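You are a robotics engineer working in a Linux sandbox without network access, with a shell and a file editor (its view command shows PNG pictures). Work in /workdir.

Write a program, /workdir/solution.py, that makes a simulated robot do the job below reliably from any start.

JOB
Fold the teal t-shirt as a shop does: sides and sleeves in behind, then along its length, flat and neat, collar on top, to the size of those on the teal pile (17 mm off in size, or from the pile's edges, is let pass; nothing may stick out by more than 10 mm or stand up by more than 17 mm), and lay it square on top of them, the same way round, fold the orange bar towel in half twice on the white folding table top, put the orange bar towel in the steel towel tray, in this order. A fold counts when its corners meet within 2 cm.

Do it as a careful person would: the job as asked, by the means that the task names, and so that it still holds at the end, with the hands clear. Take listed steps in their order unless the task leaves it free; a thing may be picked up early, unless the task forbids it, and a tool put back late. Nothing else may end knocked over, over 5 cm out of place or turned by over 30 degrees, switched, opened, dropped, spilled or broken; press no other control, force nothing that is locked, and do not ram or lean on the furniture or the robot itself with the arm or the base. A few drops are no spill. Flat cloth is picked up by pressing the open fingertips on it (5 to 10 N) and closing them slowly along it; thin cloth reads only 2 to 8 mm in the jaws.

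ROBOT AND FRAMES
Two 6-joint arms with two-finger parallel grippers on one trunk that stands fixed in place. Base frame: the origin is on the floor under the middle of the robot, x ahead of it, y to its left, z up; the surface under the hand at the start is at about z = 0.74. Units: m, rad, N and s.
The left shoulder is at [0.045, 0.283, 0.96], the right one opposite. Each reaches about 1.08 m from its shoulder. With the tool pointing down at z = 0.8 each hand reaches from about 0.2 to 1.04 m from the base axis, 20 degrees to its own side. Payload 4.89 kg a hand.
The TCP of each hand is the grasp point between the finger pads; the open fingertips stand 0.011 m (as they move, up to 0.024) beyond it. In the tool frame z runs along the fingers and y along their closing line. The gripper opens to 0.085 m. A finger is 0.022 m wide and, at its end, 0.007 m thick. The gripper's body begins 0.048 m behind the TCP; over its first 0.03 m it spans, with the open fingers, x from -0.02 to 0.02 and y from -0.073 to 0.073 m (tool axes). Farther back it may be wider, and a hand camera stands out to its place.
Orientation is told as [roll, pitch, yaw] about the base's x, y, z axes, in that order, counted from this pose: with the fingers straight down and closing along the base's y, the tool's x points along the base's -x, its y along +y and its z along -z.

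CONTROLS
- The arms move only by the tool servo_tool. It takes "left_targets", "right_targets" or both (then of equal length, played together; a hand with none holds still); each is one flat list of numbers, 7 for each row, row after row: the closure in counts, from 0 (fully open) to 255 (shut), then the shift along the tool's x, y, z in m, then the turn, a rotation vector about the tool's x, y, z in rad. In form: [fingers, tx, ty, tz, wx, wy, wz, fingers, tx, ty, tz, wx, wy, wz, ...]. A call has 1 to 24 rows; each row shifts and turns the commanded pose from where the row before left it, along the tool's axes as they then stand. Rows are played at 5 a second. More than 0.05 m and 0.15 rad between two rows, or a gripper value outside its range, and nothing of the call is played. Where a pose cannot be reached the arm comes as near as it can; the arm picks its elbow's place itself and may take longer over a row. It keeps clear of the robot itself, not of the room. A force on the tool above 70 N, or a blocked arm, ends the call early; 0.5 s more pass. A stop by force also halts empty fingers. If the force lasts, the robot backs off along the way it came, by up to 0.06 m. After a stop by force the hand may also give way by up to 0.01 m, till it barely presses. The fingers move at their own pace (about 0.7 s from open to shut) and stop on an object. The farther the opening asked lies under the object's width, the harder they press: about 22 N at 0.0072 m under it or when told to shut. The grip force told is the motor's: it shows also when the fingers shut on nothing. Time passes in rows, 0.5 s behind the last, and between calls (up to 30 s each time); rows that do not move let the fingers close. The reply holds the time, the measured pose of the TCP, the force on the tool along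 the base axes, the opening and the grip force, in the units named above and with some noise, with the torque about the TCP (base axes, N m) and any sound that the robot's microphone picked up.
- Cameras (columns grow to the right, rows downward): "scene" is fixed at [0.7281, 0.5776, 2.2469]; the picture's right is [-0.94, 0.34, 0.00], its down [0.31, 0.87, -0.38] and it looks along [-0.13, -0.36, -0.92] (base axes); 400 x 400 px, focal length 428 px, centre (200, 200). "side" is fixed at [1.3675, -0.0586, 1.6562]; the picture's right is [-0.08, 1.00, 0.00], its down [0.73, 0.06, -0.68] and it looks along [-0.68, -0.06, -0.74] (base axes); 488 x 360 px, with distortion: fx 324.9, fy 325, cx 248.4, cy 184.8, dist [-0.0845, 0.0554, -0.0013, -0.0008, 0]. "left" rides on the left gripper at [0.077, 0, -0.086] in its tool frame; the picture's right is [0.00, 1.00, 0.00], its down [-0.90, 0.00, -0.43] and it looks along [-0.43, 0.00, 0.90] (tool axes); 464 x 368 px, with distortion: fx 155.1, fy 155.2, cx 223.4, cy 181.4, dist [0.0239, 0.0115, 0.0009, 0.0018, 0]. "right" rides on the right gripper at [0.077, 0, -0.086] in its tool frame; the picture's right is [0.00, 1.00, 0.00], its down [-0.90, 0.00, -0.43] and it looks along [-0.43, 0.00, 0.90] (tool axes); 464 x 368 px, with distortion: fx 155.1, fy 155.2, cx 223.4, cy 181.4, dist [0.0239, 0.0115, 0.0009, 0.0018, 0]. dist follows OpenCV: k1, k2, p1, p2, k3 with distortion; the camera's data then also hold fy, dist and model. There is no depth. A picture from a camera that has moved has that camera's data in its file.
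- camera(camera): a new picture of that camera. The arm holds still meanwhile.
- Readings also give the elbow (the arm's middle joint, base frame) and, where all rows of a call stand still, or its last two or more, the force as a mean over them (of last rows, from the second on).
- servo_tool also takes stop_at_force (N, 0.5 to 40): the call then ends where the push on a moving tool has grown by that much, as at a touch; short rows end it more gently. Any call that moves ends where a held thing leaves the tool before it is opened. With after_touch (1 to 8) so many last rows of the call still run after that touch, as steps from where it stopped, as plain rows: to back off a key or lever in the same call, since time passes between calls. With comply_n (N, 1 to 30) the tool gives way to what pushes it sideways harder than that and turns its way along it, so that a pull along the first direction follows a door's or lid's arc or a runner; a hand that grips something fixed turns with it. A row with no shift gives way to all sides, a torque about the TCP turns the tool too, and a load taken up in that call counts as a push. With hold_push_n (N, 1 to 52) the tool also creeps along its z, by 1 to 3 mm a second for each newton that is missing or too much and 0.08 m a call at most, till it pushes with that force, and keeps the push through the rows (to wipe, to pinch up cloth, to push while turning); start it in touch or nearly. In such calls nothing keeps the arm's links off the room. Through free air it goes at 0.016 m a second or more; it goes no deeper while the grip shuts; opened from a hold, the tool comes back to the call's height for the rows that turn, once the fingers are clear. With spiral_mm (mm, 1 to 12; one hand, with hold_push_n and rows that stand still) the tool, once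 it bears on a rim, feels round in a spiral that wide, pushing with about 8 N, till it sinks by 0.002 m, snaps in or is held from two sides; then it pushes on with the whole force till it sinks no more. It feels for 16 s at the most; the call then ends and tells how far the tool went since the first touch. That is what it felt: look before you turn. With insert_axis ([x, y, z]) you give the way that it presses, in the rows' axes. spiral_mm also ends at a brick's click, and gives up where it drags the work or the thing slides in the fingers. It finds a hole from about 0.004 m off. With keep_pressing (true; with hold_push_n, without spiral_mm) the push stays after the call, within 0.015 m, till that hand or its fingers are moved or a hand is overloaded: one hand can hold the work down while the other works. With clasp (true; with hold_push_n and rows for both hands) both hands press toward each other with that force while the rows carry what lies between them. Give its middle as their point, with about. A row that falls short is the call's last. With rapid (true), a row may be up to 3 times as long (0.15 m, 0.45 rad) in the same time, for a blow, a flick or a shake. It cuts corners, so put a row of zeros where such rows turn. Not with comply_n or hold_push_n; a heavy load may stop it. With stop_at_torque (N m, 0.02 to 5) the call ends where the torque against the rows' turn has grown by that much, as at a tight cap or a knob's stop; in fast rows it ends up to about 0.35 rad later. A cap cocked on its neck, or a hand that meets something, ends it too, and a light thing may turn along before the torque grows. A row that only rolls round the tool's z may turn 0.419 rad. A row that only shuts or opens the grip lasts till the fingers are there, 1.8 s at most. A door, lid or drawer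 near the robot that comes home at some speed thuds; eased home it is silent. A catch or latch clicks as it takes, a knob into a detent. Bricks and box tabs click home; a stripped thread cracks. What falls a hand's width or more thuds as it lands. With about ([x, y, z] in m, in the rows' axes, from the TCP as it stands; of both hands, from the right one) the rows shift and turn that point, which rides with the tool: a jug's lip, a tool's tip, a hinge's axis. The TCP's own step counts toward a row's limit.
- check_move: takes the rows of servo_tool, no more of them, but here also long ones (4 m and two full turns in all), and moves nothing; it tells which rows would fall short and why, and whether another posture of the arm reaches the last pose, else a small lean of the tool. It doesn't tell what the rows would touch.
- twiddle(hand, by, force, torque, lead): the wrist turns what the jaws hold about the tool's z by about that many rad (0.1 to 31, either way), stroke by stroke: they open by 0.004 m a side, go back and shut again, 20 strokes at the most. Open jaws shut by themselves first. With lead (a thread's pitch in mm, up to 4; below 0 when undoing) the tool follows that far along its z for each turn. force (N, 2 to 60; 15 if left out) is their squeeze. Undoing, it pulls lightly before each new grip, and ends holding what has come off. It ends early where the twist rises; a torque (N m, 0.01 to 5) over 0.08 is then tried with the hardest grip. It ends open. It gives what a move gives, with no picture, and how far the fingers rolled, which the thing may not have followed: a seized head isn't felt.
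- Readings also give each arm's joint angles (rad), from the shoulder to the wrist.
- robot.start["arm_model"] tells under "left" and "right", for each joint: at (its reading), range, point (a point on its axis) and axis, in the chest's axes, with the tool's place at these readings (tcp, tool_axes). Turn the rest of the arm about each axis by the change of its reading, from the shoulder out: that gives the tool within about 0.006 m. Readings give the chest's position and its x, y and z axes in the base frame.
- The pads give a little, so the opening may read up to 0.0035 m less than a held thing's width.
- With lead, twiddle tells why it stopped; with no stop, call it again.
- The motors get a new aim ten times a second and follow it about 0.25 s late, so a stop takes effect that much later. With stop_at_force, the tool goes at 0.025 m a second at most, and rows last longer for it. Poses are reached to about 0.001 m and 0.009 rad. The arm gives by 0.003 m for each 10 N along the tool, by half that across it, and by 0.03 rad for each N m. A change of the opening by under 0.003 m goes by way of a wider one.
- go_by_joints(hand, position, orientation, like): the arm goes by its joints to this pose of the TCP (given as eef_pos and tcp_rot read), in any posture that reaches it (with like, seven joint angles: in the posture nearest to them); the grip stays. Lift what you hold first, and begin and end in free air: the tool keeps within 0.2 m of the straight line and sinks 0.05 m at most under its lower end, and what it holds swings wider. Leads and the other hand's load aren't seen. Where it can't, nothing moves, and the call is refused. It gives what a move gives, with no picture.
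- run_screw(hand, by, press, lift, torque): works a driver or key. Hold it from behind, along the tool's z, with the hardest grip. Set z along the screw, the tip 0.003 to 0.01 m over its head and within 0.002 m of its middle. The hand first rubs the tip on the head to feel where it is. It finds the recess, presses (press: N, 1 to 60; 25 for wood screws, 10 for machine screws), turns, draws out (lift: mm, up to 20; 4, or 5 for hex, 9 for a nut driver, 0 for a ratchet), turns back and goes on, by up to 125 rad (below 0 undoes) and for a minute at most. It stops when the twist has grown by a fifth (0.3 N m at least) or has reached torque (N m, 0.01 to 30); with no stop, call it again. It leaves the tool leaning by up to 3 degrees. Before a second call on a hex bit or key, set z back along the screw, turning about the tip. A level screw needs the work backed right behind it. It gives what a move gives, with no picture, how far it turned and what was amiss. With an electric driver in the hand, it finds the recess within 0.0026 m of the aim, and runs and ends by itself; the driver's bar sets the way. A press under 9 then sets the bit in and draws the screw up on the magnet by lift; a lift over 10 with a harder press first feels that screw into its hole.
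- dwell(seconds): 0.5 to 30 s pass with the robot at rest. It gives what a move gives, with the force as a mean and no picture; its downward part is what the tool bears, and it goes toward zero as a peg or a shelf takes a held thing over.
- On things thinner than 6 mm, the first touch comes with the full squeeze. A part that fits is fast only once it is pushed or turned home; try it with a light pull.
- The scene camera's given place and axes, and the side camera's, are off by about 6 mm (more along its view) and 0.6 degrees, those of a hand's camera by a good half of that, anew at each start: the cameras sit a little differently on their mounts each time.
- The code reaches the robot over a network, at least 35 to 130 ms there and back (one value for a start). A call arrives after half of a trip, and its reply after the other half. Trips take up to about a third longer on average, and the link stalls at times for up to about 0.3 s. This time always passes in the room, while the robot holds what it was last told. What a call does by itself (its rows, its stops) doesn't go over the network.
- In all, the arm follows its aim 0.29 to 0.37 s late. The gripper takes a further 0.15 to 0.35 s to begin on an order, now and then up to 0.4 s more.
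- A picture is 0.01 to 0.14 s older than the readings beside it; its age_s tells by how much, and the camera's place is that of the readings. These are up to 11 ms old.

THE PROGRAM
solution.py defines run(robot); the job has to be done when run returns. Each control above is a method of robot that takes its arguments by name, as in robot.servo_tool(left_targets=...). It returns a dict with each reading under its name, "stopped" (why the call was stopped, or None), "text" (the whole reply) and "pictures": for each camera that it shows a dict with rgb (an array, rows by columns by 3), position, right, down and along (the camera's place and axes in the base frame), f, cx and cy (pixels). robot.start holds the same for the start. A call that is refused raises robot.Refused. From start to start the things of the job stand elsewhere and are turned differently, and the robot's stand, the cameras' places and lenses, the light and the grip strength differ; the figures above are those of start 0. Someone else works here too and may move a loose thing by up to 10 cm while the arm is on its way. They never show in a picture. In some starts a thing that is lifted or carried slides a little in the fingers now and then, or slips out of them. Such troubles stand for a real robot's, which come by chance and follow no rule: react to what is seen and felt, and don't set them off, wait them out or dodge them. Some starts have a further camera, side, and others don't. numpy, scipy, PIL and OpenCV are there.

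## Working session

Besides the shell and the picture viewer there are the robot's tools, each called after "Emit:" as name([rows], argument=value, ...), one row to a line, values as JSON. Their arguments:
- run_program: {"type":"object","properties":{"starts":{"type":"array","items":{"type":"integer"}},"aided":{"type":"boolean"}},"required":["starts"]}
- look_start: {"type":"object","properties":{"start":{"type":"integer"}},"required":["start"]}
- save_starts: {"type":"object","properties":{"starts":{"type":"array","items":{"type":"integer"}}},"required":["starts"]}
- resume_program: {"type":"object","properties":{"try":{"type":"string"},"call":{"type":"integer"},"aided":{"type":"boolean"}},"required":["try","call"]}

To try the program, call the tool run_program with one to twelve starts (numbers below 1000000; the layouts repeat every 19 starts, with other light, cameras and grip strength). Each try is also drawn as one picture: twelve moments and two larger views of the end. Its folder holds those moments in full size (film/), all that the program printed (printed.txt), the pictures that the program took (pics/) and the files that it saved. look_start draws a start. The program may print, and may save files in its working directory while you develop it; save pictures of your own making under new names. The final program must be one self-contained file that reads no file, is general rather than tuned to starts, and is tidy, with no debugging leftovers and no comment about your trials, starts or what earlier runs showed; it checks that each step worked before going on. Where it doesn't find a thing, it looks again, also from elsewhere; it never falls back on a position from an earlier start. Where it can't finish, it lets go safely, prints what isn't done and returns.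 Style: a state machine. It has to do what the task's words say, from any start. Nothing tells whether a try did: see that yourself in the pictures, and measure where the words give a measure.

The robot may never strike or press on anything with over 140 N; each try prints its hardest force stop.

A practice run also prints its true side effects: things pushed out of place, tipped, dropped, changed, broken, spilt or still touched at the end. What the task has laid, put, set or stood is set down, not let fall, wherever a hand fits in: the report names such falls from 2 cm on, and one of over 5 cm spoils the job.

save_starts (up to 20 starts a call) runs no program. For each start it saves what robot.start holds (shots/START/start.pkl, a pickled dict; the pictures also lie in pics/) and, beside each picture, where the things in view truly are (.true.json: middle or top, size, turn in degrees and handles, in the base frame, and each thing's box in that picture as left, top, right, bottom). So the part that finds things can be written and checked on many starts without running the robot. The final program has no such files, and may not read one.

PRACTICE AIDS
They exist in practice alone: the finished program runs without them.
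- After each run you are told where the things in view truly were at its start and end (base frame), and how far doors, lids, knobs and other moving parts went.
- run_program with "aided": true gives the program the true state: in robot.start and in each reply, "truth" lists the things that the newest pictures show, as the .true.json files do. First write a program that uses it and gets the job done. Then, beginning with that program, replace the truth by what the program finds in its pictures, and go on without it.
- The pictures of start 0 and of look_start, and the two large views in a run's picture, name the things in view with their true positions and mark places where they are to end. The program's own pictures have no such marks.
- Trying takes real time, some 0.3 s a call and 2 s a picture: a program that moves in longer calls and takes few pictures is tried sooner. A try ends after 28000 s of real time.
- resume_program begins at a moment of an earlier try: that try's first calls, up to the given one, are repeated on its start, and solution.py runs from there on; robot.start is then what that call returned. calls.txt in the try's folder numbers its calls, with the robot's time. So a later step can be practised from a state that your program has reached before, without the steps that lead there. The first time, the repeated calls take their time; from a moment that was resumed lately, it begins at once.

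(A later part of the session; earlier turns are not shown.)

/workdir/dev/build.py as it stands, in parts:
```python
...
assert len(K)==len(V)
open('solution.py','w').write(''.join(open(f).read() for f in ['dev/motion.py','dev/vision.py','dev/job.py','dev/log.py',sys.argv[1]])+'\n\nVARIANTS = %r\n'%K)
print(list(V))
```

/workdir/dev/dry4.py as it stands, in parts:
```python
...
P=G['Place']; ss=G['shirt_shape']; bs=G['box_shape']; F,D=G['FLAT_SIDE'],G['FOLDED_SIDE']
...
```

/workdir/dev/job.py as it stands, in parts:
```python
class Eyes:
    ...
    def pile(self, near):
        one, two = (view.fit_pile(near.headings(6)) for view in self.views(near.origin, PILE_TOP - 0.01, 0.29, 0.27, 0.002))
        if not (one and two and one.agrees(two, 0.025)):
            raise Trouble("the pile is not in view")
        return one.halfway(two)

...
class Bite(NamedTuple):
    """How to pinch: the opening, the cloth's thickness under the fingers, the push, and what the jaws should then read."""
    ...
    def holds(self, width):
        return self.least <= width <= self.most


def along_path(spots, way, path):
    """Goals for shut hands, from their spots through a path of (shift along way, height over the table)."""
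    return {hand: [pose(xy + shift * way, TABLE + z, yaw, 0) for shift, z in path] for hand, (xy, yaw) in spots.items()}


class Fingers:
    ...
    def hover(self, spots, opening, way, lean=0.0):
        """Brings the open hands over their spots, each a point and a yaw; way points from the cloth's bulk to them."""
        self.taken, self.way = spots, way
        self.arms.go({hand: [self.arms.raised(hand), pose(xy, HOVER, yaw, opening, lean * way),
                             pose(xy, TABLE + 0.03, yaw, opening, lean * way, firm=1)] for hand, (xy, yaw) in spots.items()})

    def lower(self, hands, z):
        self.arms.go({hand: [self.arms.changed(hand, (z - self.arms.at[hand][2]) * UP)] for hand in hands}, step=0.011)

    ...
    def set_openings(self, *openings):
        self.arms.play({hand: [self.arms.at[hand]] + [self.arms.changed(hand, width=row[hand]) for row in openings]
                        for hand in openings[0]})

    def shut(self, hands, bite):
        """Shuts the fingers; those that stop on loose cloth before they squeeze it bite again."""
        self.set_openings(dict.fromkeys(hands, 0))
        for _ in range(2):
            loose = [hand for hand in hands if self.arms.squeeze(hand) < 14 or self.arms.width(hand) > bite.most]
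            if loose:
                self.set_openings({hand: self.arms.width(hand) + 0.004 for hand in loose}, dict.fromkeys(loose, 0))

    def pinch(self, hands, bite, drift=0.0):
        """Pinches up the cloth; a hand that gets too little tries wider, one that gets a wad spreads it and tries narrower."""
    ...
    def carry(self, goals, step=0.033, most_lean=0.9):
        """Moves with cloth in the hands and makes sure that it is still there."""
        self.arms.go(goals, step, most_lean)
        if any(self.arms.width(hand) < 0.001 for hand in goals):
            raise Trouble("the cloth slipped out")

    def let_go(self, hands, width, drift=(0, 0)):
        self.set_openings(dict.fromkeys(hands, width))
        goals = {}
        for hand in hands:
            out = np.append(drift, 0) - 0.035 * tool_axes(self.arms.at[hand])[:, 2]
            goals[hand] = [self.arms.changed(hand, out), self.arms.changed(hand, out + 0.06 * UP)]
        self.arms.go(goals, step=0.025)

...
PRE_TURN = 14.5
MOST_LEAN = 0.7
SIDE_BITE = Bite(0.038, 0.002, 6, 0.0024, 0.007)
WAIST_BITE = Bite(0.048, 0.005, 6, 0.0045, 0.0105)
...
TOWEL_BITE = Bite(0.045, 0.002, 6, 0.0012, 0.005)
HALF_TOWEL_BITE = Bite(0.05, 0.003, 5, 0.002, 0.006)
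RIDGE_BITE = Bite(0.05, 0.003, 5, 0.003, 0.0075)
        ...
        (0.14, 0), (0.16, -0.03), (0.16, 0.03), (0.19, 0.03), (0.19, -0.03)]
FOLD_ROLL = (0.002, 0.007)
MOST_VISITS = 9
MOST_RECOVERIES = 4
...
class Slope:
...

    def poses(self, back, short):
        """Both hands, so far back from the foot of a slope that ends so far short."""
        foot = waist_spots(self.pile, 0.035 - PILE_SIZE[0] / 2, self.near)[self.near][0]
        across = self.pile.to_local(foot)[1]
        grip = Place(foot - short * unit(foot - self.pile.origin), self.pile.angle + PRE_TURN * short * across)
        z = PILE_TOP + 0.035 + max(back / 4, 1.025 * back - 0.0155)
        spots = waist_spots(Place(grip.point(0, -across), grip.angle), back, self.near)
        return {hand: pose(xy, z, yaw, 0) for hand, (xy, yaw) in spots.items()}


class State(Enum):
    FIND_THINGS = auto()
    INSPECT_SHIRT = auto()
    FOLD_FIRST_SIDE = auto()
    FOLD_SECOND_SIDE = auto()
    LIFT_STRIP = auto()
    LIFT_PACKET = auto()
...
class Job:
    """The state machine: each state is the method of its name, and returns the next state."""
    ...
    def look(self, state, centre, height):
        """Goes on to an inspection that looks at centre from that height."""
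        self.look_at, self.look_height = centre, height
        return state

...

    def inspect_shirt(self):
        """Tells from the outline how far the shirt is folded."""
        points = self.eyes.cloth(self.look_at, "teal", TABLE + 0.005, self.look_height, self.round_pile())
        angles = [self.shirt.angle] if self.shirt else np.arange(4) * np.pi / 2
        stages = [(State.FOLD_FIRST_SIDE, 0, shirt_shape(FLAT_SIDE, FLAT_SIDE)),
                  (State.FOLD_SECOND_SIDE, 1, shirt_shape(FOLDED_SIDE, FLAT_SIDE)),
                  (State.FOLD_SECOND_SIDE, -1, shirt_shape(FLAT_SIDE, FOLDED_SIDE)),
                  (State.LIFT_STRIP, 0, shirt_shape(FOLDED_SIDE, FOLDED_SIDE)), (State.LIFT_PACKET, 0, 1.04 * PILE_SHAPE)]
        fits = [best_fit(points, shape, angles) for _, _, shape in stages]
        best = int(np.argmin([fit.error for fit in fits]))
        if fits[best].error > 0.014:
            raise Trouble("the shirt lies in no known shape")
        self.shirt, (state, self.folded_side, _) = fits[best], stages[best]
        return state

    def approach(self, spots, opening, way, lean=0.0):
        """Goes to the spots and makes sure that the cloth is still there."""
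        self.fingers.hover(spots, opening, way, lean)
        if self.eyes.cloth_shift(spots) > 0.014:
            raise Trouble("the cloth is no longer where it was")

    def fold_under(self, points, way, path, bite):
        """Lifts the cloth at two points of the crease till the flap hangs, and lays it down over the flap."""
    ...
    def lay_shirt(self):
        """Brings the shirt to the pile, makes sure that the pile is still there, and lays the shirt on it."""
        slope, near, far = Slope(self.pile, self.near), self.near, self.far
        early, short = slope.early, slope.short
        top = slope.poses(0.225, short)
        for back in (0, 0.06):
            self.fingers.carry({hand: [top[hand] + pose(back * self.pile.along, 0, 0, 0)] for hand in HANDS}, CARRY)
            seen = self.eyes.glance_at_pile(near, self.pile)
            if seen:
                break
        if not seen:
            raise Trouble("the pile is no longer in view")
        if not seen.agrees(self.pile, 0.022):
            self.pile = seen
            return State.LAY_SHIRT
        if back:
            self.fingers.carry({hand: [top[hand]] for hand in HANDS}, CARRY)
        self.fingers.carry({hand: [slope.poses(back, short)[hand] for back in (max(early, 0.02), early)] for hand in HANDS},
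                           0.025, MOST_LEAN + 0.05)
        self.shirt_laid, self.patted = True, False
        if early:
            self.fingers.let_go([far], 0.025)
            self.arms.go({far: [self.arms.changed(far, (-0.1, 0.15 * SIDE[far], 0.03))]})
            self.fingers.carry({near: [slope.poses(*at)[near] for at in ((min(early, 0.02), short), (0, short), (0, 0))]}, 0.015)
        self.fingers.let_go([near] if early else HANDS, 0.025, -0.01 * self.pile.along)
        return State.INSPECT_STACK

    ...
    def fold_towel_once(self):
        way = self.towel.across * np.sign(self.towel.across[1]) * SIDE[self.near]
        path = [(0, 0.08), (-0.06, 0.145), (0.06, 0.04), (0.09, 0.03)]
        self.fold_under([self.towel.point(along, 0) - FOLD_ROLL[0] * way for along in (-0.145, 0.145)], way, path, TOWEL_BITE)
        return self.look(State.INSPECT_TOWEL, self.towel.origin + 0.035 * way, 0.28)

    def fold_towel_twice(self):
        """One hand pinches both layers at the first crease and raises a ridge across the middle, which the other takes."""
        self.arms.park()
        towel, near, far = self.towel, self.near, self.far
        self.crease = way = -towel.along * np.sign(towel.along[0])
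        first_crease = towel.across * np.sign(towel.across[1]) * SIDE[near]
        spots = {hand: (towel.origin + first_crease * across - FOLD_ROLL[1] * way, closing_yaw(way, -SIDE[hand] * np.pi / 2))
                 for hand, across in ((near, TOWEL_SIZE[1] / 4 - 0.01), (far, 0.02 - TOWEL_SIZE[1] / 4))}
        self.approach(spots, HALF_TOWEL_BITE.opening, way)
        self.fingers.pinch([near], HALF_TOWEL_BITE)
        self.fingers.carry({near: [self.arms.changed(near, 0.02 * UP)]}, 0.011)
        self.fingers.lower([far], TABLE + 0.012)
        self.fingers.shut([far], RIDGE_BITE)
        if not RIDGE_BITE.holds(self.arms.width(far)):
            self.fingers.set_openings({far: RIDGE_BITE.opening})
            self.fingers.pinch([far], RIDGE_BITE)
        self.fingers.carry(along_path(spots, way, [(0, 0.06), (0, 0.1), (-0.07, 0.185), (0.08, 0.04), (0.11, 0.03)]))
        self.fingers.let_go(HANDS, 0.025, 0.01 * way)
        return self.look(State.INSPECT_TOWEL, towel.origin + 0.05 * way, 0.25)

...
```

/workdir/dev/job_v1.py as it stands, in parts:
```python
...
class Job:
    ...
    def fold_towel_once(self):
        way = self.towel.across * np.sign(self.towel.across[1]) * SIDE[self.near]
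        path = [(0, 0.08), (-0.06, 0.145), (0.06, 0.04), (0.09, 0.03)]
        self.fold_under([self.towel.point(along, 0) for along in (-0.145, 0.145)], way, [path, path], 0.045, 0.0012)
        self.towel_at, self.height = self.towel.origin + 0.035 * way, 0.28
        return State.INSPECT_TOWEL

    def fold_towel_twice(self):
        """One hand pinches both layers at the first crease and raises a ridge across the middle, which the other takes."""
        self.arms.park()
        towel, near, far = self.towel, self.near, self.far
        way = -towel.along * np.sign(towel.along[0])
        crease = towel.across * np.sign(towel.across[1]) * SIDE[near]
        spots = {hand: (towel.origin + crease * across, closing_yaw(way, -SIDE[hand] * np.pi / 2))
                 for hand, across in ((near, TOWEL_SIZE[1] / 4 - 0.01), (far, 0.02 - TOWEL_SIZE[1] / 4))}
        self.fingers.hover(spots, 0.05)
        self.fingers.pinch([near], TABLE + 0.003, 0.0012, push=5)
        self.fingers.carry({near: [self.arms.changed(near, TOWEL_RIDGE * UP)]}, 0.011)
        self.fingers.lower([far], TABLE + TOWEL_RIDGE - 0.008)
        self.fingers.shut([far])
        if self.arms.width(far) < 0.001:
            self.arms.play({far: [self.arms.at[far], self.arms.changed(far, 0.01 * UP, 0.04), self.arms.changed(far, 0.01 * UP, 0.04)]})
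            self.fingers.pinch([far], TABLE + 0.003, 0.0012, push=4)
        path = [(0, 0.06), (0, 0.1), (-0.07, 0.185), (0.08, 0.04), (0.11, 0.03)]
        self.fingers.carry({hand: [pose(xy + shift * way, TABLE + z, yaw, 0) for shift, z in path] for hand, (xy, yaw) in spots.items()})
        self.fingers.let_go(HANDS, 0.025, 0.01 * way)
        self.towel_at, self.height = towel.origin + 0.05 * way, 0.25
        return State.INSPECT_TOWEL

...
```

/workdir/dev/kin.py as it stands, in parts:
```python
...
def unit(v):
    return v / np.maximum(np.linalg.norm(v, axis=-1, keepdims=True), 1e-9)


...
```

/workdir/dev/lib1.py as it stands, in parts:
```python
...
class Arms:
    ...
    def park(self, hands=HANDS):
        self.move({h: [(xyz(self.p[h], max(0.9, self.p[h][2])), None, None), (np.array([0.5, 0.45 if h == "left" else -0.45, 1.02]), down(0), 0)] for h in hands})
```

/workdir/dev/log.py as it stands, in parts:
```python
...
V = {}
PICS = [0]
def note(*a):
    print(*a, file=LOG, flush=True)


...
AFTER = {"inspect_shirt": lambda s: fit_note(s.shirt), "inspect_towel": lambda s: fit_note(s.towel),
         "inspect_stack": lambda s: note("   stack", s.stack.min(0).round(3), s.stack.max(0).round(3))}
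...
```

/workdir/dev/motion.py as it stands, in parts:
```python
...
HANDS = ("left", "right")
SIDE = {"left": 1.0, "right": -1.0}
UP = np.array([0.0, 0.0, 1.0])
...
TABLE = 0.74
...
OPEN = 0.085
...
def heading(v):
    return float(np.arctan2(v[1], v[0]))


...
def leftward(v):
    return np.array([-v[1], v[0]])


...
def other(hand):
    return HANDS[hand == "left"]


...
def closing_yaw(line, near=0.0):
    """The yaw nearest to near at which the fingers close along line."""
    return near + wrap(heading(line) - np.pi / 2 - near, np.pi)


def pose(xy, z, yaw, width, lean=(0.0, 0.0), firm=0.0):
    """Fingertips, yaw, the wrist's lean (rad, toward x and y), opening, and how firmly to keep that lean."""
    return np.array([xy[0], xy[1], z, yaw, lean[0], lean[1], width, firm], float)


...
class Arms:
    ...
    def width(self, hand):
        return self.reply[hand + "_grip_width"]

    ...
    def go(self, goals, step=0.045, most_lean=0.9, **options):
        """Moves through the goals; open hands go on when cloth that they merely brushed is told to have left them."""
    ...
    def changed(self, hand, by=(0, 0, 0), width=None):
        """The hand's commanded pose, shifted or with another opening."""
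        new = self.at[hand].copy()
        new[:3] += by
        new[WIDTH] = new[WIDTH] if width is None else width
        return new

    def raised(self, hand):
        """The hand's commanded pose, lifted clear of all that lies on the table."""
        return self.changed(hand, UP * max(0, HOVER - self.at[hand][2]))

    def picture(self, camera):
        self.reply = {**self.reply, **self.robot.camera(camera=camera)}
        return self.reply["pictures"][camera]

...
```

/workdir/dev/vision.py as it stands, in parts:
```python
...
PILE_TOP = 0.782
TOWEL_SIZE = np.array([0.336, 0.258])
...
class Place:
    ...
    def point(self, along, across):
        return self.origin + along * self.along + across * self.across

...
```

View /workdir/dev/o.png

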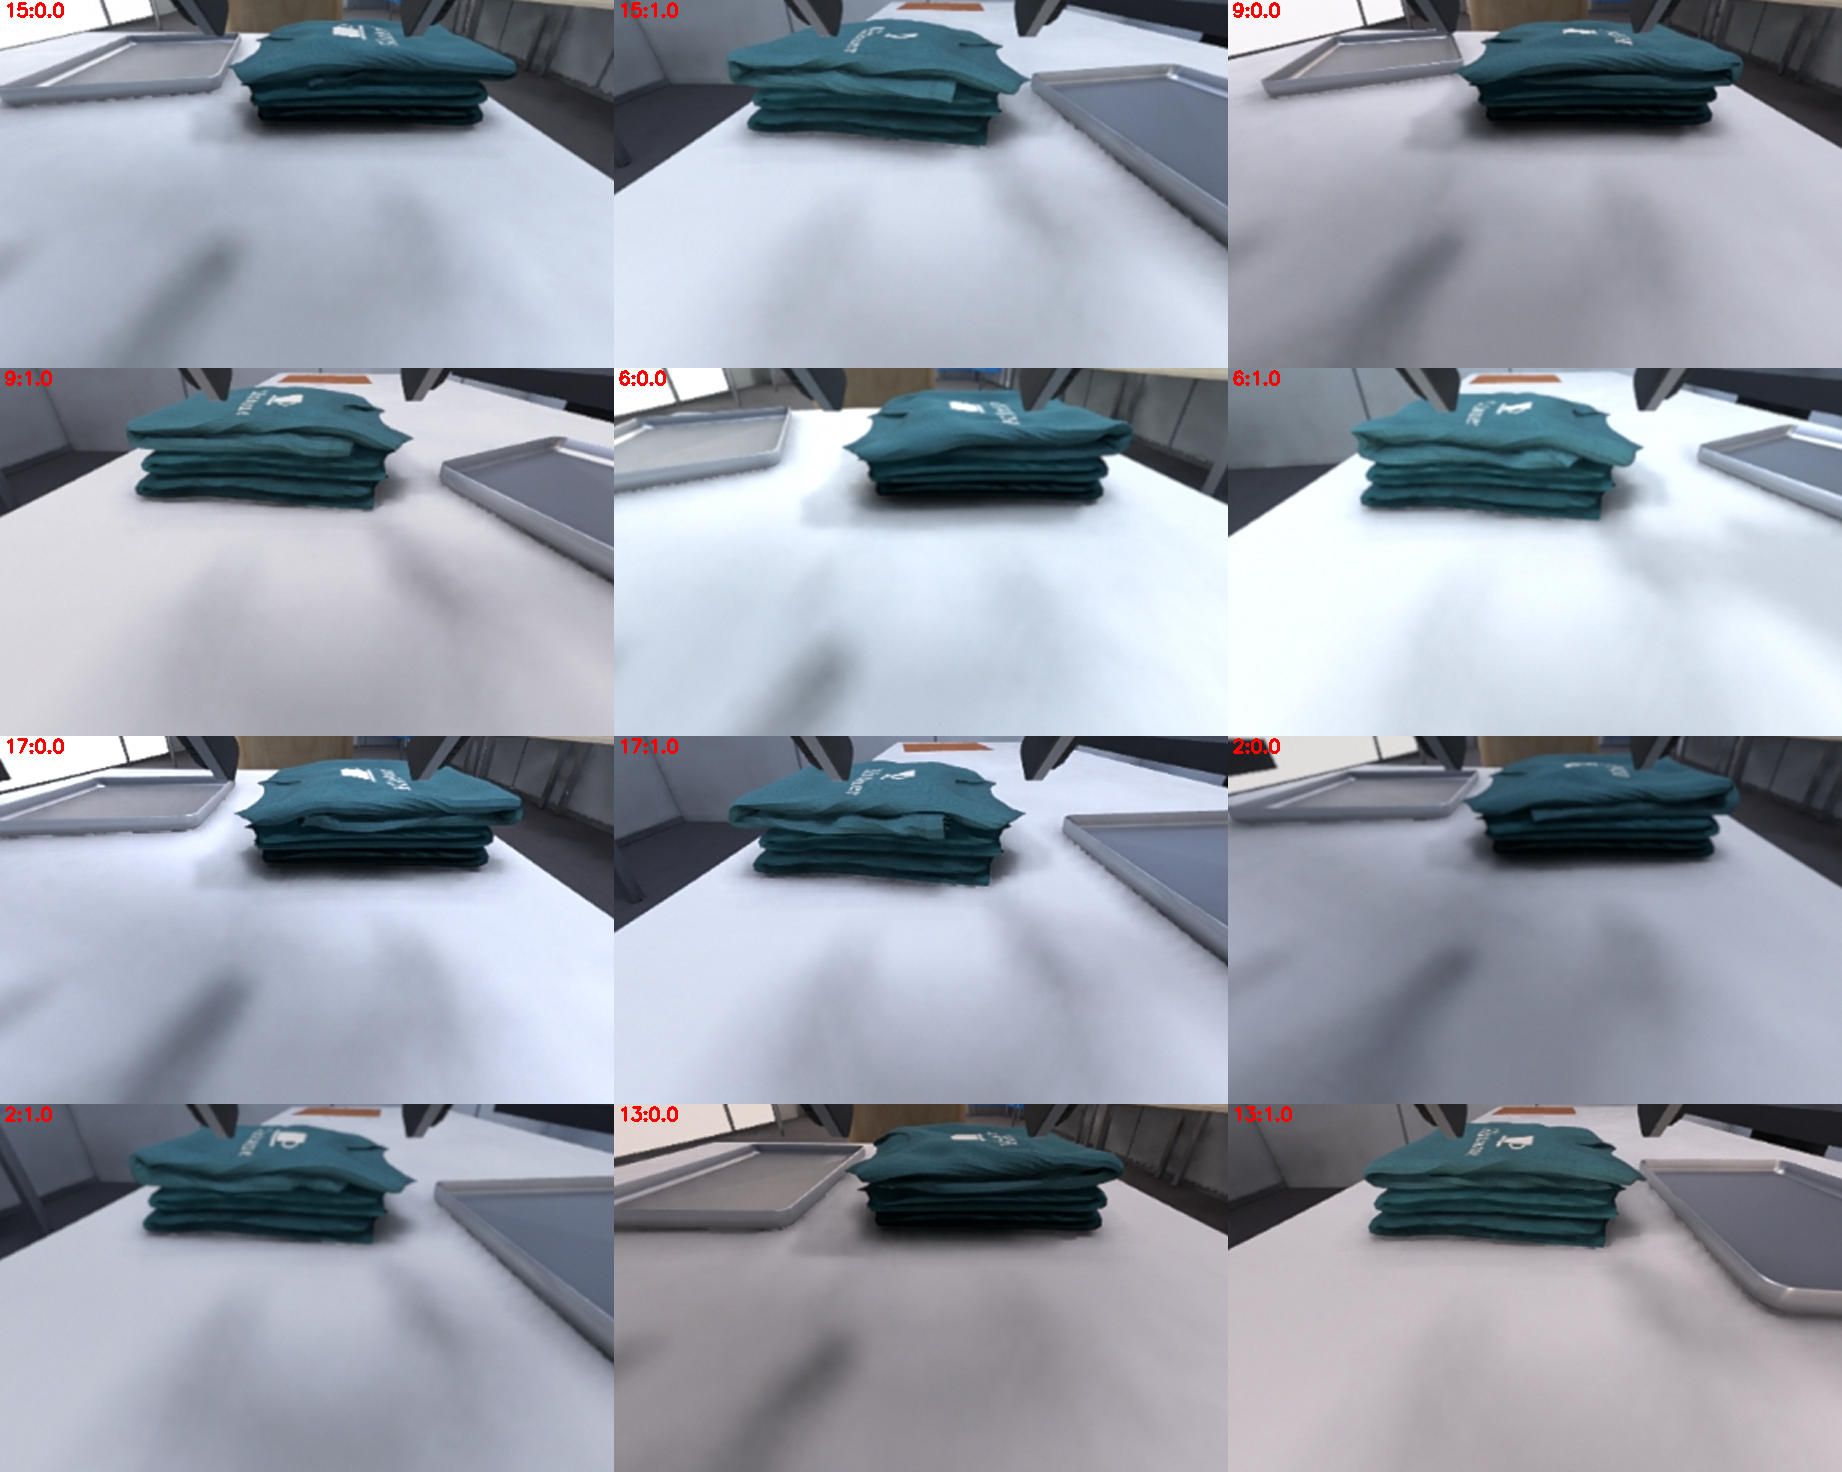

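```bash
cd /workdir; python dev/vw.py 017 "[15,9,6,17,2,13,18,16,3,0,8,14]" FOLD_SECOND_SIDE:-1:0:0.001,INSPECT_STACK:-1:0:0.001 6; cat dev/tmpl.py
```

```text
import sys; sys.path.insert(0,'dev')
from util import *
def truth(s):
    T={}
    for c in ('side','scene','left','right'):
        for o in json.load(open(f'shots/{s}/pics/000_{c}.true.json'))['things']:
            k=o['name']
            if k=='folded teal t-shirt' and o['centre'][2]<0.76: k='low'
            T[k]=o
    import os
    if os.path.exists(f'/workdir/runs/009_start{190+s%19}/truth.json'): T={**json.load(open(f'/workdir/runs/009_start{190+s%19}/truth.json')),**T}
    return T
def warp(p,org,u,s0,s1,w,z,res):
    v=np.array([u[1],-u[0]])
    S,Tt=np.meshgrid(np.arange(s1,s0,-res),np.arange(-w,w,res),indexing='ij')
    P=np.concatenate([org+S[...,None]*u+Tt[...,None]*v,np.full(S.shape+(1,),z)],-1)
    a,b=project(p,P); a=np.nan_to_num(a,nan=-10).astype(np.float32); b=np.nan_to_num(b,nan=-10).astype(np.float32)
    im=cv2.remap(p['rgb'],a-0.5,b-0.5,cv2.INTER_CUBIC).astype(float)
    ok=(a>2)&(a<462)&(b>2)&(b<208)
    return im,ok
if __name__=='__main__':
    acc=0;n=0;acc2=0;n2=0
    for s in range(19):
        T=truth(s); d=pickle.load(open(f'shots/{s}/start.pkl','rb'))
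        C=np.array(T['teal t-shirt']['corners'])[:,:2]; hem=C[2:].mean(0); u=C[:2].mean(0)-hem; u/=np.linalg.norm(u)
        for h in('left','right'):
            im,ok=warp(d['pictures'][h],hem,u,-0.03,0.48,0.29,0.742,0.0006)
            acc=acc+im*ok[...,None]; n=n+ok[...,None]
        if 'folded teal t-shirt' in T:
            p=T['folded teal t-shirt']; a=np.radians(p['yaw']-90); pu=-np.array([np.cos(a),np.sin(a)])
            for h in('left','right'):
                if abs(d[h+'_eef_pos'][1]-p['centre'][1])>0.3: continue
                im,ok=warp(d['pictures'][h],np.array(p['centre'][:2]),pu,-0.255,0.255,0.16,0.776,0.0006)
                acc2=acc2+im*ok[...,None]; n2=n2+ok[...,None]
    A=(acc/np.maximum(n,1)).astype(np.uint8); B=(acc2/np.maximum(n2,1)).astype(np.uint8)
    f=A.astype(float); m=((f[...,1]-f[...,0])/(f[...,1]+f[...,0]+1)>0.13).astype(np.uint8)
    m=cv2.morphologyEx(m,cv2.MORPH_OPEN,np.ones((3,3)))
    c=max(cv2.findContours(m,cv2.RETR_EXTERNAL,cv2.CHAIN_APPROX_NONE)[0],key=cv2.contourArea)
    ap=cv2.approxPolyDP(c,2.5,True)[:,0]
    print(np.round(np.c_[0.48-ap[:,1]*0.0006,-0.29+ap[:,0]*0.0006],4))
    H=min(A.shape[0],B.shape[0])
    save('dev/o.png',np.hstack([grid(A,-0.48,-0.29,0.0006)[:H],grid(B,-0.255,-0.16,0.0006)[:H]]))
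```

View /workdir/dev/o.png

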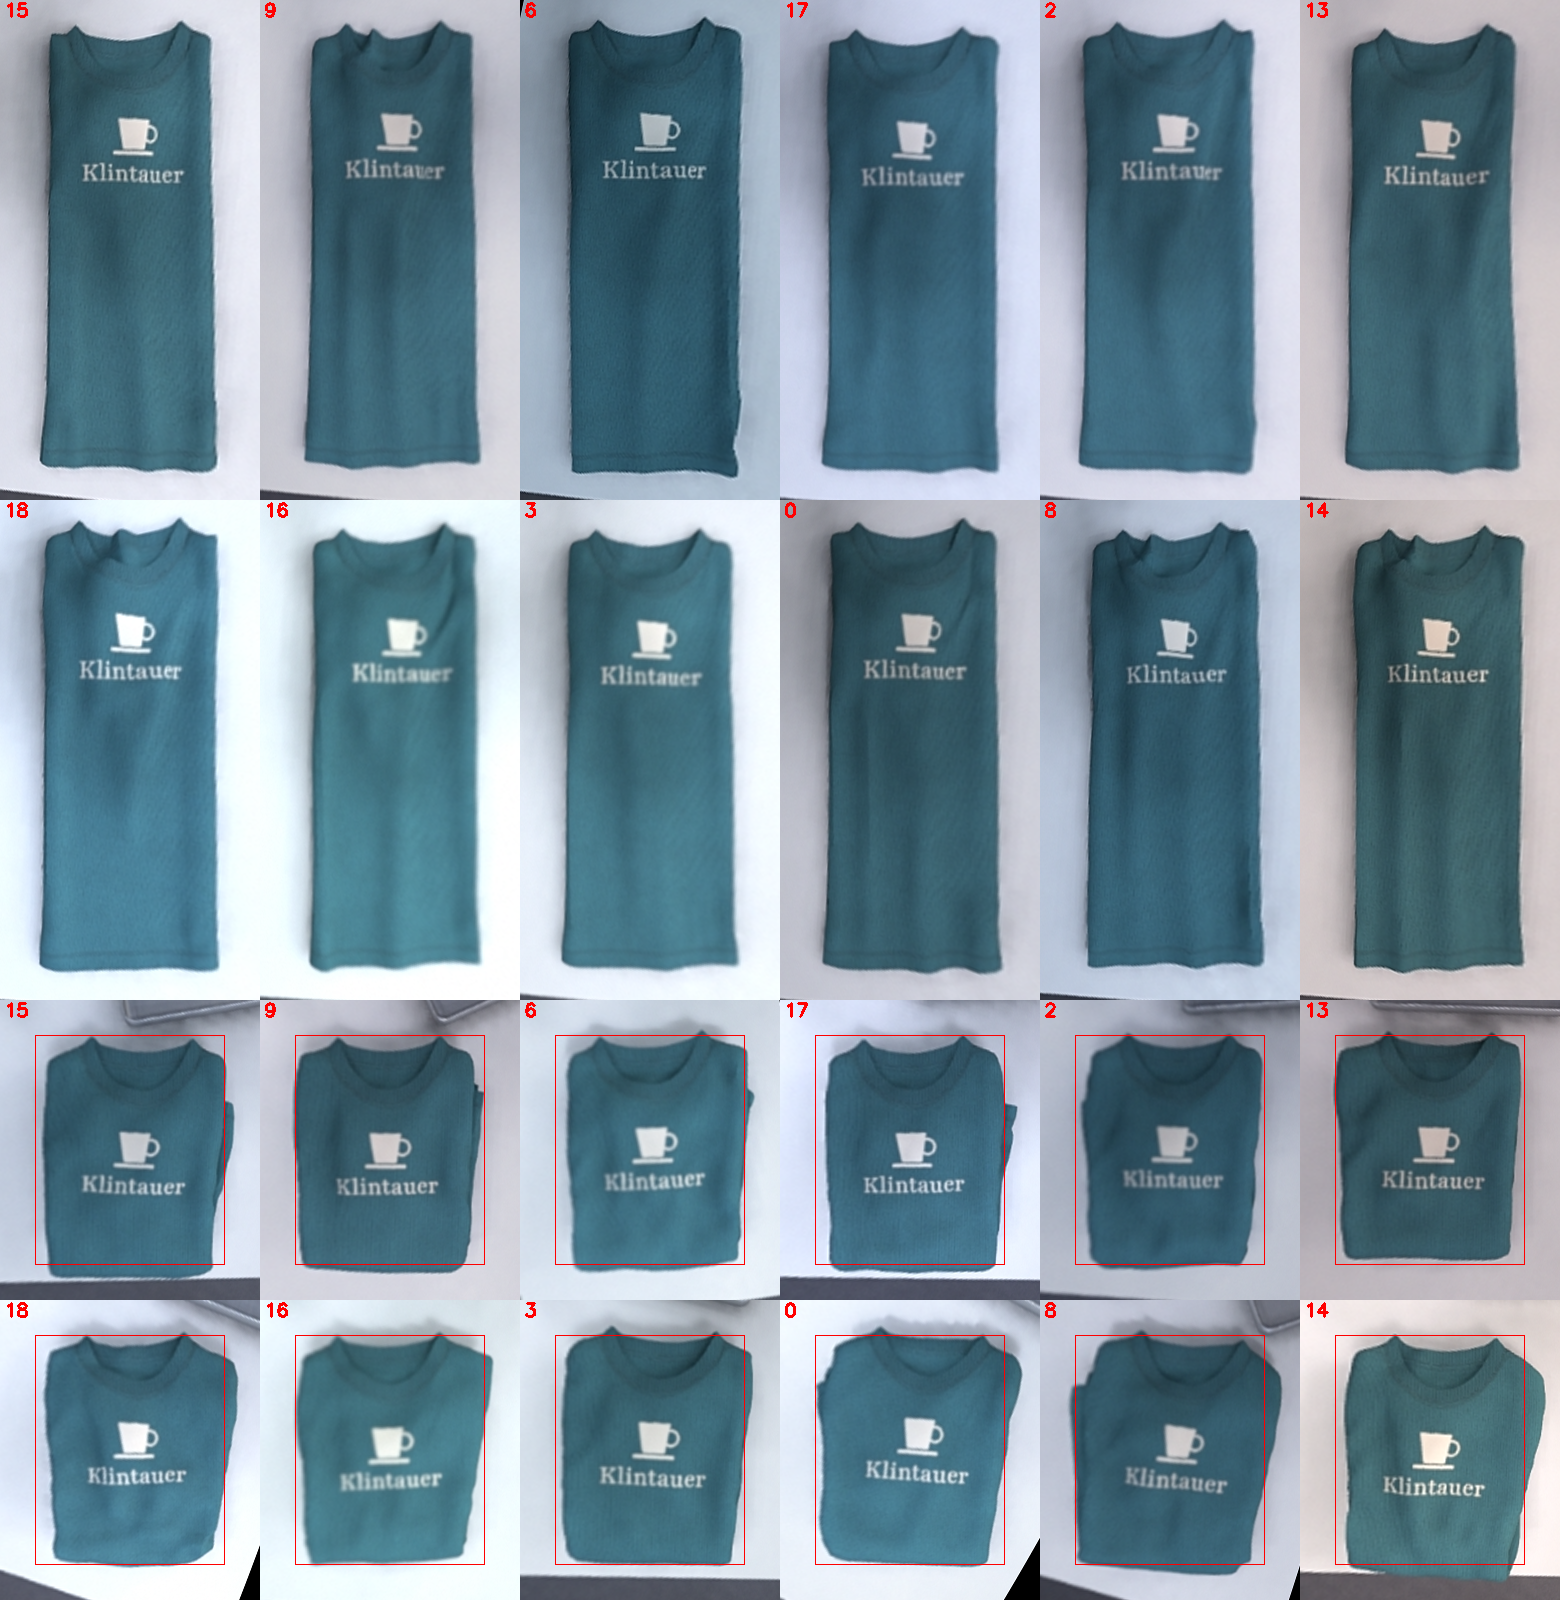

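```bash
cd /workdir; cp dev/job.py dev/job_v3.py; python - <<'E'
s=open('dev/job.py').read()
def rep(a,b):
    global s
    assert s.count(a)==1,(a,s.count(a)); s=s.replace(a,b)
rep("FOLD_ROLL = (0.002, 0.007)\n","")
rep("self.towel.point(along, 0) - FOLD_ROLL[0] * way for","self.towel.point(along, 0) for")
rep(" * across - FOLD_ROLL[1] * way, closing_yaw"," * across, closing_yaw")
rep("MOST_LEAN = 0.7\n","MOST_LEAN = 0.95\nTAUT = 0.042\n")
rep('''    def poses(self, back, short):
        """Both hands, so far back from the foot of a slope that ends so far short."""''','''    def poses(self, back, short, above=0.0):
        """Both hands, so far back from the foot of a slope that ends so far short, and so far above it."""''')
rep("z = PILE_TOP + 0.035 + max(back / 4, 1.025 * back - 0.0155)","z = PILE_TOP + 0.035 + max(back / 4, 1.025 * back - 0.0155) + above")
rep('''        self.fingers.carry({hand: [slope.poses(back, short)[hand] for back in (max(early, 0.02), early)] for hand in HANDS},
                           0.025, MOST_LEAN + 0.05)
''','''        self.fingers.carry(slope.descent(), 0.025, MOST_LEAN + 0.05)
''')
rep('''        return {hand: pose(xy, z, yaw, 0) for hand, (xy, yaw) in spots.items()}

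''','''        return {hand: pose(xy, z, yaw, 0) for hand, (xy, yaw) in spots.items()}

    def descent(self):
        """The goals of both hands; near their end they draw the shirt taut together, which keeps it square."""
        last = max(self.early, 0.02)
        stops = [self.poses(back, self.short, above) for back, above in ((last + 0.055, 0), (last, TAUT), (last, 0), (self.early, 0))]
        return {hand: [stop[hand] for stop in stops] for hand in HANDS}

''')
open('dev/job.py','w').write(s)
E
cat > dev/x6.py <<'E'


def dump_shirt(self):
    hand = self.near
    xy = self.look_at
    self.fingers.hover({hand: (xy, 0.0)}, 0.05, np.array([1.0, 0]))
    self.fingers.pinch([hand], Bite(0.05, 0.002, 6, 0.001, 0.03))
    to = self.pile.origin + 0.06 * unit(self.pile.origin - self.tray.origin)
    self.arms.go({hand: [pose(xy, 1.1, 0, 0), pose(to, 1.1, 0, 0), pose(to, 0.9, 0, 0)]})
    self.fingers.let_go([hand], 0.03)
    self.shirt_laid = self.towel_begun = True
    return self.look(State.INSPECT_TOWEL, self.towel_at, 0.38)


def x_path(spots, way, path):
    return {hand: [pose(xy + p[0] * way, TABLE + p[1], yaw, 0, (p[2] if len(p) > 2 else 0) * way) for p in path] for hand, (xy, yaw) in spots.items()}


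def lay_path(H, x, v):
    L = v.get("lean", 0)
    x -= 0.4 * (0.05 * v.get("tip", 0) + 0.05 * v.get("mid", 0) + 0.05 * v.get("low", 0))
    z = H + 0.032; P = [(x, z, L)]
    if v.get("tip"):
        P += [(x + 0.035, H - 0.012, L), (x + 0.105, H - 0.022, L)]; x, z = P[-1][:2]
    if v.get("mid"):
        x += z - H / 2; P += [(x, H / 2, L), (x + 0.06, H / 2 - 0.01, L)]; x, z = P[-1][:2]
    x += z - 0.035; P += [(x, 0.04, L), (x + 0.03, 0.03, L)]
    if v.get("low"):
        P[-1] = (x + 0.03, 0.02, L); P += [(x + 0.08, 0.018, L)]
    return P


def corner_shot(self, target, d, tag, el=0.52, L=0.85, dist=0.115):
    A = self.arms
    cam = target - dist * np.cos(el) * d
    tip = cam + d * (0.11 * np.sin(L) + 0.077 * np.cos(L))
    z = 0.745 + dist * np.sin(el) - (0.11 * np.cos(L) - 0.077 * np.sin(L))
    for h in sorted(HANDS, key=lambda h: SIDE[h] * (d[1] - 2 * target[1])):
        up, down = pose(tip, 0.89, heading(d), OPEN, -0.5 * L * d), pose(tip, z, heading(d), OPEN, -L * d)
        try:
            A.park([other(h)])
            A.go({h: [A.raised(h), up, down]}); A.picture(h); note("   corner", tag, PICS[0] - 1, *target.round(4), *d.round(4)); A.go({h: [up]})
            return
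        except Trouble:
            note("   nocorner", tag, h)


def x_once(self):
    way = self.way1 = self.towel.across * np.sign(self.towel.across[1]) * SIDE[self.near]
    path = [(0, 0.08, 0)] + lay_path(0.113, -0.06, V["f1"])
    self.fold_under([self.towel.point(along, 0) for along in (-0.145, 0.145)], way, path, TOWEL_BITE)
    return self.look(State.INSPECT_TOWEL, self.towel.origin + (path[-1][0] - 0.055) * way, 0.28)


def x_twice(self):
    towel, near, far = self.towel, self.near, self.far
    self.crease = way = -towel.along * np.sign(towel.along[0])
    first_crease = towel.across * np.sign(towel.across[1]) * SIDE[near]
    corner_shot(self, towel.origin + 0.168 * way - 0.06 * first_crease, -way, "f1")
    self.arms.park()
    spots = {hand: (towel.origin + first_crease * across, closing_yaw(way, -SIDE[hand] * np.pi / 2))
             for hand, across in ((near, TOWEL_SIZE[1] / 4 - 0.01), (far, 0.02 - TOWEL_SIZE[1] / 4))}
    self.approach(spots, HALF_TOWEL_BITE.opening, way)
    self.fingers.pinch([near], HALF_TOWEL_BITE)
    self.fingers.carry({near: [self.arms.changed(near, 0.02 * UP)]}, 0.011)
    self.fingers.lower([far], TABLE + 0.012)
    self.fingers.shut([far], RIDGE_BITE)
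    if not RIDGE_BITE.holds(self.arms.width(far)):
        self.fingers.set_openings({far: RIDGE_BITE.opening})
        self.fingers.pinch([far], RIDGE_BITE)
    path = [(0, 0.06, 0), (0, 0.1, 0)] + lay_path(0.153, -0.07, V["f2"])
    self.fingers.carry(along_path(spots, way, path), 0.033, 1.0)
    self.fingers.let_go(HANDS, 0.025, 0.01 * way)
    return self.look(State.INSPECT_TOWEL, towel.origin + (path[-1][0] - 0.06) * way, 0.25)


def prepare():
    globals()["along_path"] = x_path
    Job.inspect_shirt, Job.fold_towel_once, Job.fold_towel_twice = dump_shirt, x_once, x_twice
    del AFTER["inspect_shirt"]
    lift, lay, tray = Job.lift_towel, Job.lay_towel, Job.inspect_tray

    def x_lift(self):
        towel = self.towel
        way = towel.along * np.sign(towel.along @ self.crease)
        first = towel.across * np.sign(towel.across[1]) * SIDE[self.near]
        self.hand_sign = np.sign(leftward(way) @ first)
        corner_shot(self, towel.origin - 0.075 * way - 0.066 * first, first, "f2")
        corner_shot(self, towel.origin - 0.075 * way + 0.066 * first, -first, "f2c")
        return lift(self)

    def x_tray(self):
        out = tray(self)
        way = self.crease; first = self.hand_sign * leftward(way)
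        corner_shot(self, self.tray.origin - 0.075 * way - 0.066 * first, first, "tray", 0.85, 0.55, 0.13)
        return out
    Job.lift_towel, Job.inspect_tray = x_lift, x_tray
E
cat dev/dry4.py; cat dev/mock.py | head -120
```

```text
"""dry run with drawn cameras and scripted cloth"""
import sys; sys.path.insert(0,'dev')
import mock; from mock import *
G=runpy.run_path('solution.py'); G=G['run'].__globals__
P=G['Place']; ss=G['shirt_shape']; bs=G['box_shape']; F,D=G['FLAT_SIDE'],G['FOLDED_SIDE']
class Mock(mock.Mock):
    def __init__(s,n):
        super().__init__(n); T=s.T
        C=np.array(T['teal t-shirt']['corners'])[:,:2]; hem=C[2:].mean(0)
        s.shirt=P(hem,M.heading(C[:2].mean(0)-hem)); s.shape=ss(F,F); s.z=0.742
        o=T['folded teal t-shirt']; s.pile=P(o['centre'][:2],np.radians(o['yaw']+90))
        o=T['towel tray']; s.tray=P(o['top'][:2],np.radians(o['yaw']))
        s.towel=P(T['orange bar towel']['centre'][:2],0.1); s.tsize=G['TOWEL_SIZE'].copy()
        s.sg=-np.sign(s.shirt.across@(s.pile.origin-hem))
    def hook(s,name,job):
        if name=='FOLD_FIRST_SIDE': s.shirt=P(s.shirt.point(0,0.03*s.sg),s.shirt.angle); s.shape=ss(*[D,F][::int(s.sg)])
        if name=='FOLD_SECOND_SIDE': s.shape=ss(D,D)
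        if name=='LIFT_STRIP': s.shirt=P((5,5),0)
        if name=='LAY_SHIRT': s.shirt=s.pile; s.shape=G['PILE_SHAPE']*1.04; s.z=0.795
        if name=='SLIDE_TOWEL': s.towel=P(job.look_at,0.15)
        if name=='FOLD_TOWEL_ONCE': s.towel=P(job.look_at,0.15); s.tsize[1]/=2
        if name=='FOLD_TOWEL_TWICE': s.towel=P(job.look_at,0.15); s.tsize[0]/=2
        if name=='INSPECT_SHIRT': s.shirt=P((5,5),0)
        if name=='LAY_TOWEL': s.towel=s.tray if job.towel_laid else P(job.look_at,0.1)
    def camera(s,camera):
        r=s.reply(); p=dict(s.start['pictures'][camera]); R=s.R[camera]
        p.update(position=s.p[camera]+R@(0.077,0,-0.086),right=R[:,1],down=R@(-0.903,0,-0.43),along=R@(-0.43,0,0.903),dist=None)
        im=np.full((368,464,3),205,np.uint8)
        def px(poly,z):
            u,v=G['project'](p,np.column_stack([poly,np.full(len(poly),z)])); return [np.round(np.clip(np.stack([u,v],1),-3000,3000)*16).astype(np.int32)]
        def dense(poly): return np.vstack([np.linspace(a,b,12) for a,b in zip(poly,np.roll(poly,-1,0))])
        def fill(poly,z,c):
            if np.linalg.norm(poly.mean(0)-p['position'][:2])<2.2*(p['position'][2]-z): cv2.fillPoly(im,px(dense(poly),z),c,cv2.LINE_AA,4)
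        fill(s.tray.to_base(bs(G['TRAY_RIM']+0.01)),0.755,(60,60,65)); fill(s.tray.to_base(bs(G['TRAY_RIM']-0.01)),0.755,(170,170,180))
        fill(s.pile.to_base(G['PILE_SHAPE']),0.772,(35,95,110)); fill(s.shirt.to_base(s.shape),s.z,(50,115,130)); fill(s.towel.to_base(bs(s.tsize)),0.743,(190,110,60))
        p['rgb']=im; r['pictures'][camera]=p; s.t+=0.3
        return r
    def reply(s):
        r=super().reply()
        for h in M.HANDS: r[h+'_grip_force']=22; r[h+'_grip_width']=max(0.0048,0.085*(1-s.g[h]/255))
        return r
if __name__=='__main__':
  for n in eval(sys.argv[1]):
    m=Mock(n); t=time.process_time(); G['run'](m); print('START',n,'calls',m.calls,'sim %.0f cpu %.0f'%(m.t,time.process_time()-t))
"""kinematic mock: flat drawing of things, no cloth physics; checks rows and code paths"""
import sys,pickle,json,runpy,time; sys.path.insert(0,'dev')
import numpy as np, cv2
from scipy.spatial.transform import Rotation as Rot
import motion as M
class Refused(Exception): pass
class Mock:
    Refused=Refused
    def __init__(s,n):
        s.start=pickle.load(open(f'shots/{n}/start.pkl','rb'))
        from tmpl import truth
        s.T=truth(n); s.start['truth']=list(s.T.values()); s.t=0
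        s.p={h:np.array(s.start[h+'_eef_pos']) for h in M.HANDS}; s.R={h:M.TOOL_DOWN.copy() for h in M.HANDS}; s.g={h:0 for h in M.HANDS}; s.calls=0
    def reply(s):
        r=dict(time=s.t,stopped=None,text='',pictures={},truth=[])
        for h in M.HANDS:
            r[h+'_eef_pos']=s.p[h].tolist(); r[h+'_tcp_rot']=Rot.from_matrix(s.R[h]@M.TOOL_DOWN).as_euler('xyz').tolist()
            r[h+'_grip_width']=max(0.005,0.085*(1-s.g[h]/255)); r[h+'_grip_force']=0; r[h+'_wrist_force']=[0,0,0]
        return r
    def servo_tool(s,left_targets=None,right_targets=None,**o):
        rows={h:np.reshape(v,(-1,7)) for h,v in zip(M.HANDS,(left_targets,right_targets)) if v is not None}
        n=len(next(iter(rows.values()))); assert 1<=n<=24 and all(len(v)==n for v in rows.values())
        for i in range(n):
            for h,v in rows.items():
                r=v[i]
                if np.linalg.norm(r[1:4])>0.05 or np.linalg.norm(r[4:])>0.15: raise Refused(f'row {i} {r}')
                s.p[h]=s.p[h]+s.R[h]@r[1:4]; s.R[h]=s.R[h]@Rot.from_rotvec(r[4:]).as_matrix(); s.g[h]=r[0]
            P={h:M.posture(h,(s.p[h]+M.TIP*s.R[h][:,2])[None],s.R[h][None]) for h in M.HANDS}
            g=M.gaps(P['left'][0],P['right'][0]).min()
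            if g<0.033 or min(P[h][1][0] for h in M.HANDS)<0.006: s.tight=getattr(s,'tight',0)+1; s.tight<3 and print('MOCK tight',s.calls,g,[P[h][1] for h in M.HANDS])
        s.t+=0.2*n+0.5; s.calls+=1
        return s.reply()
    def dwell(s,seconds): s.t+=seconds; return s.reply()
    def camera(s,camera):
        r=s.reply(); r['pictures'][camera]=s.start['pictures'].get(camera); return r
```

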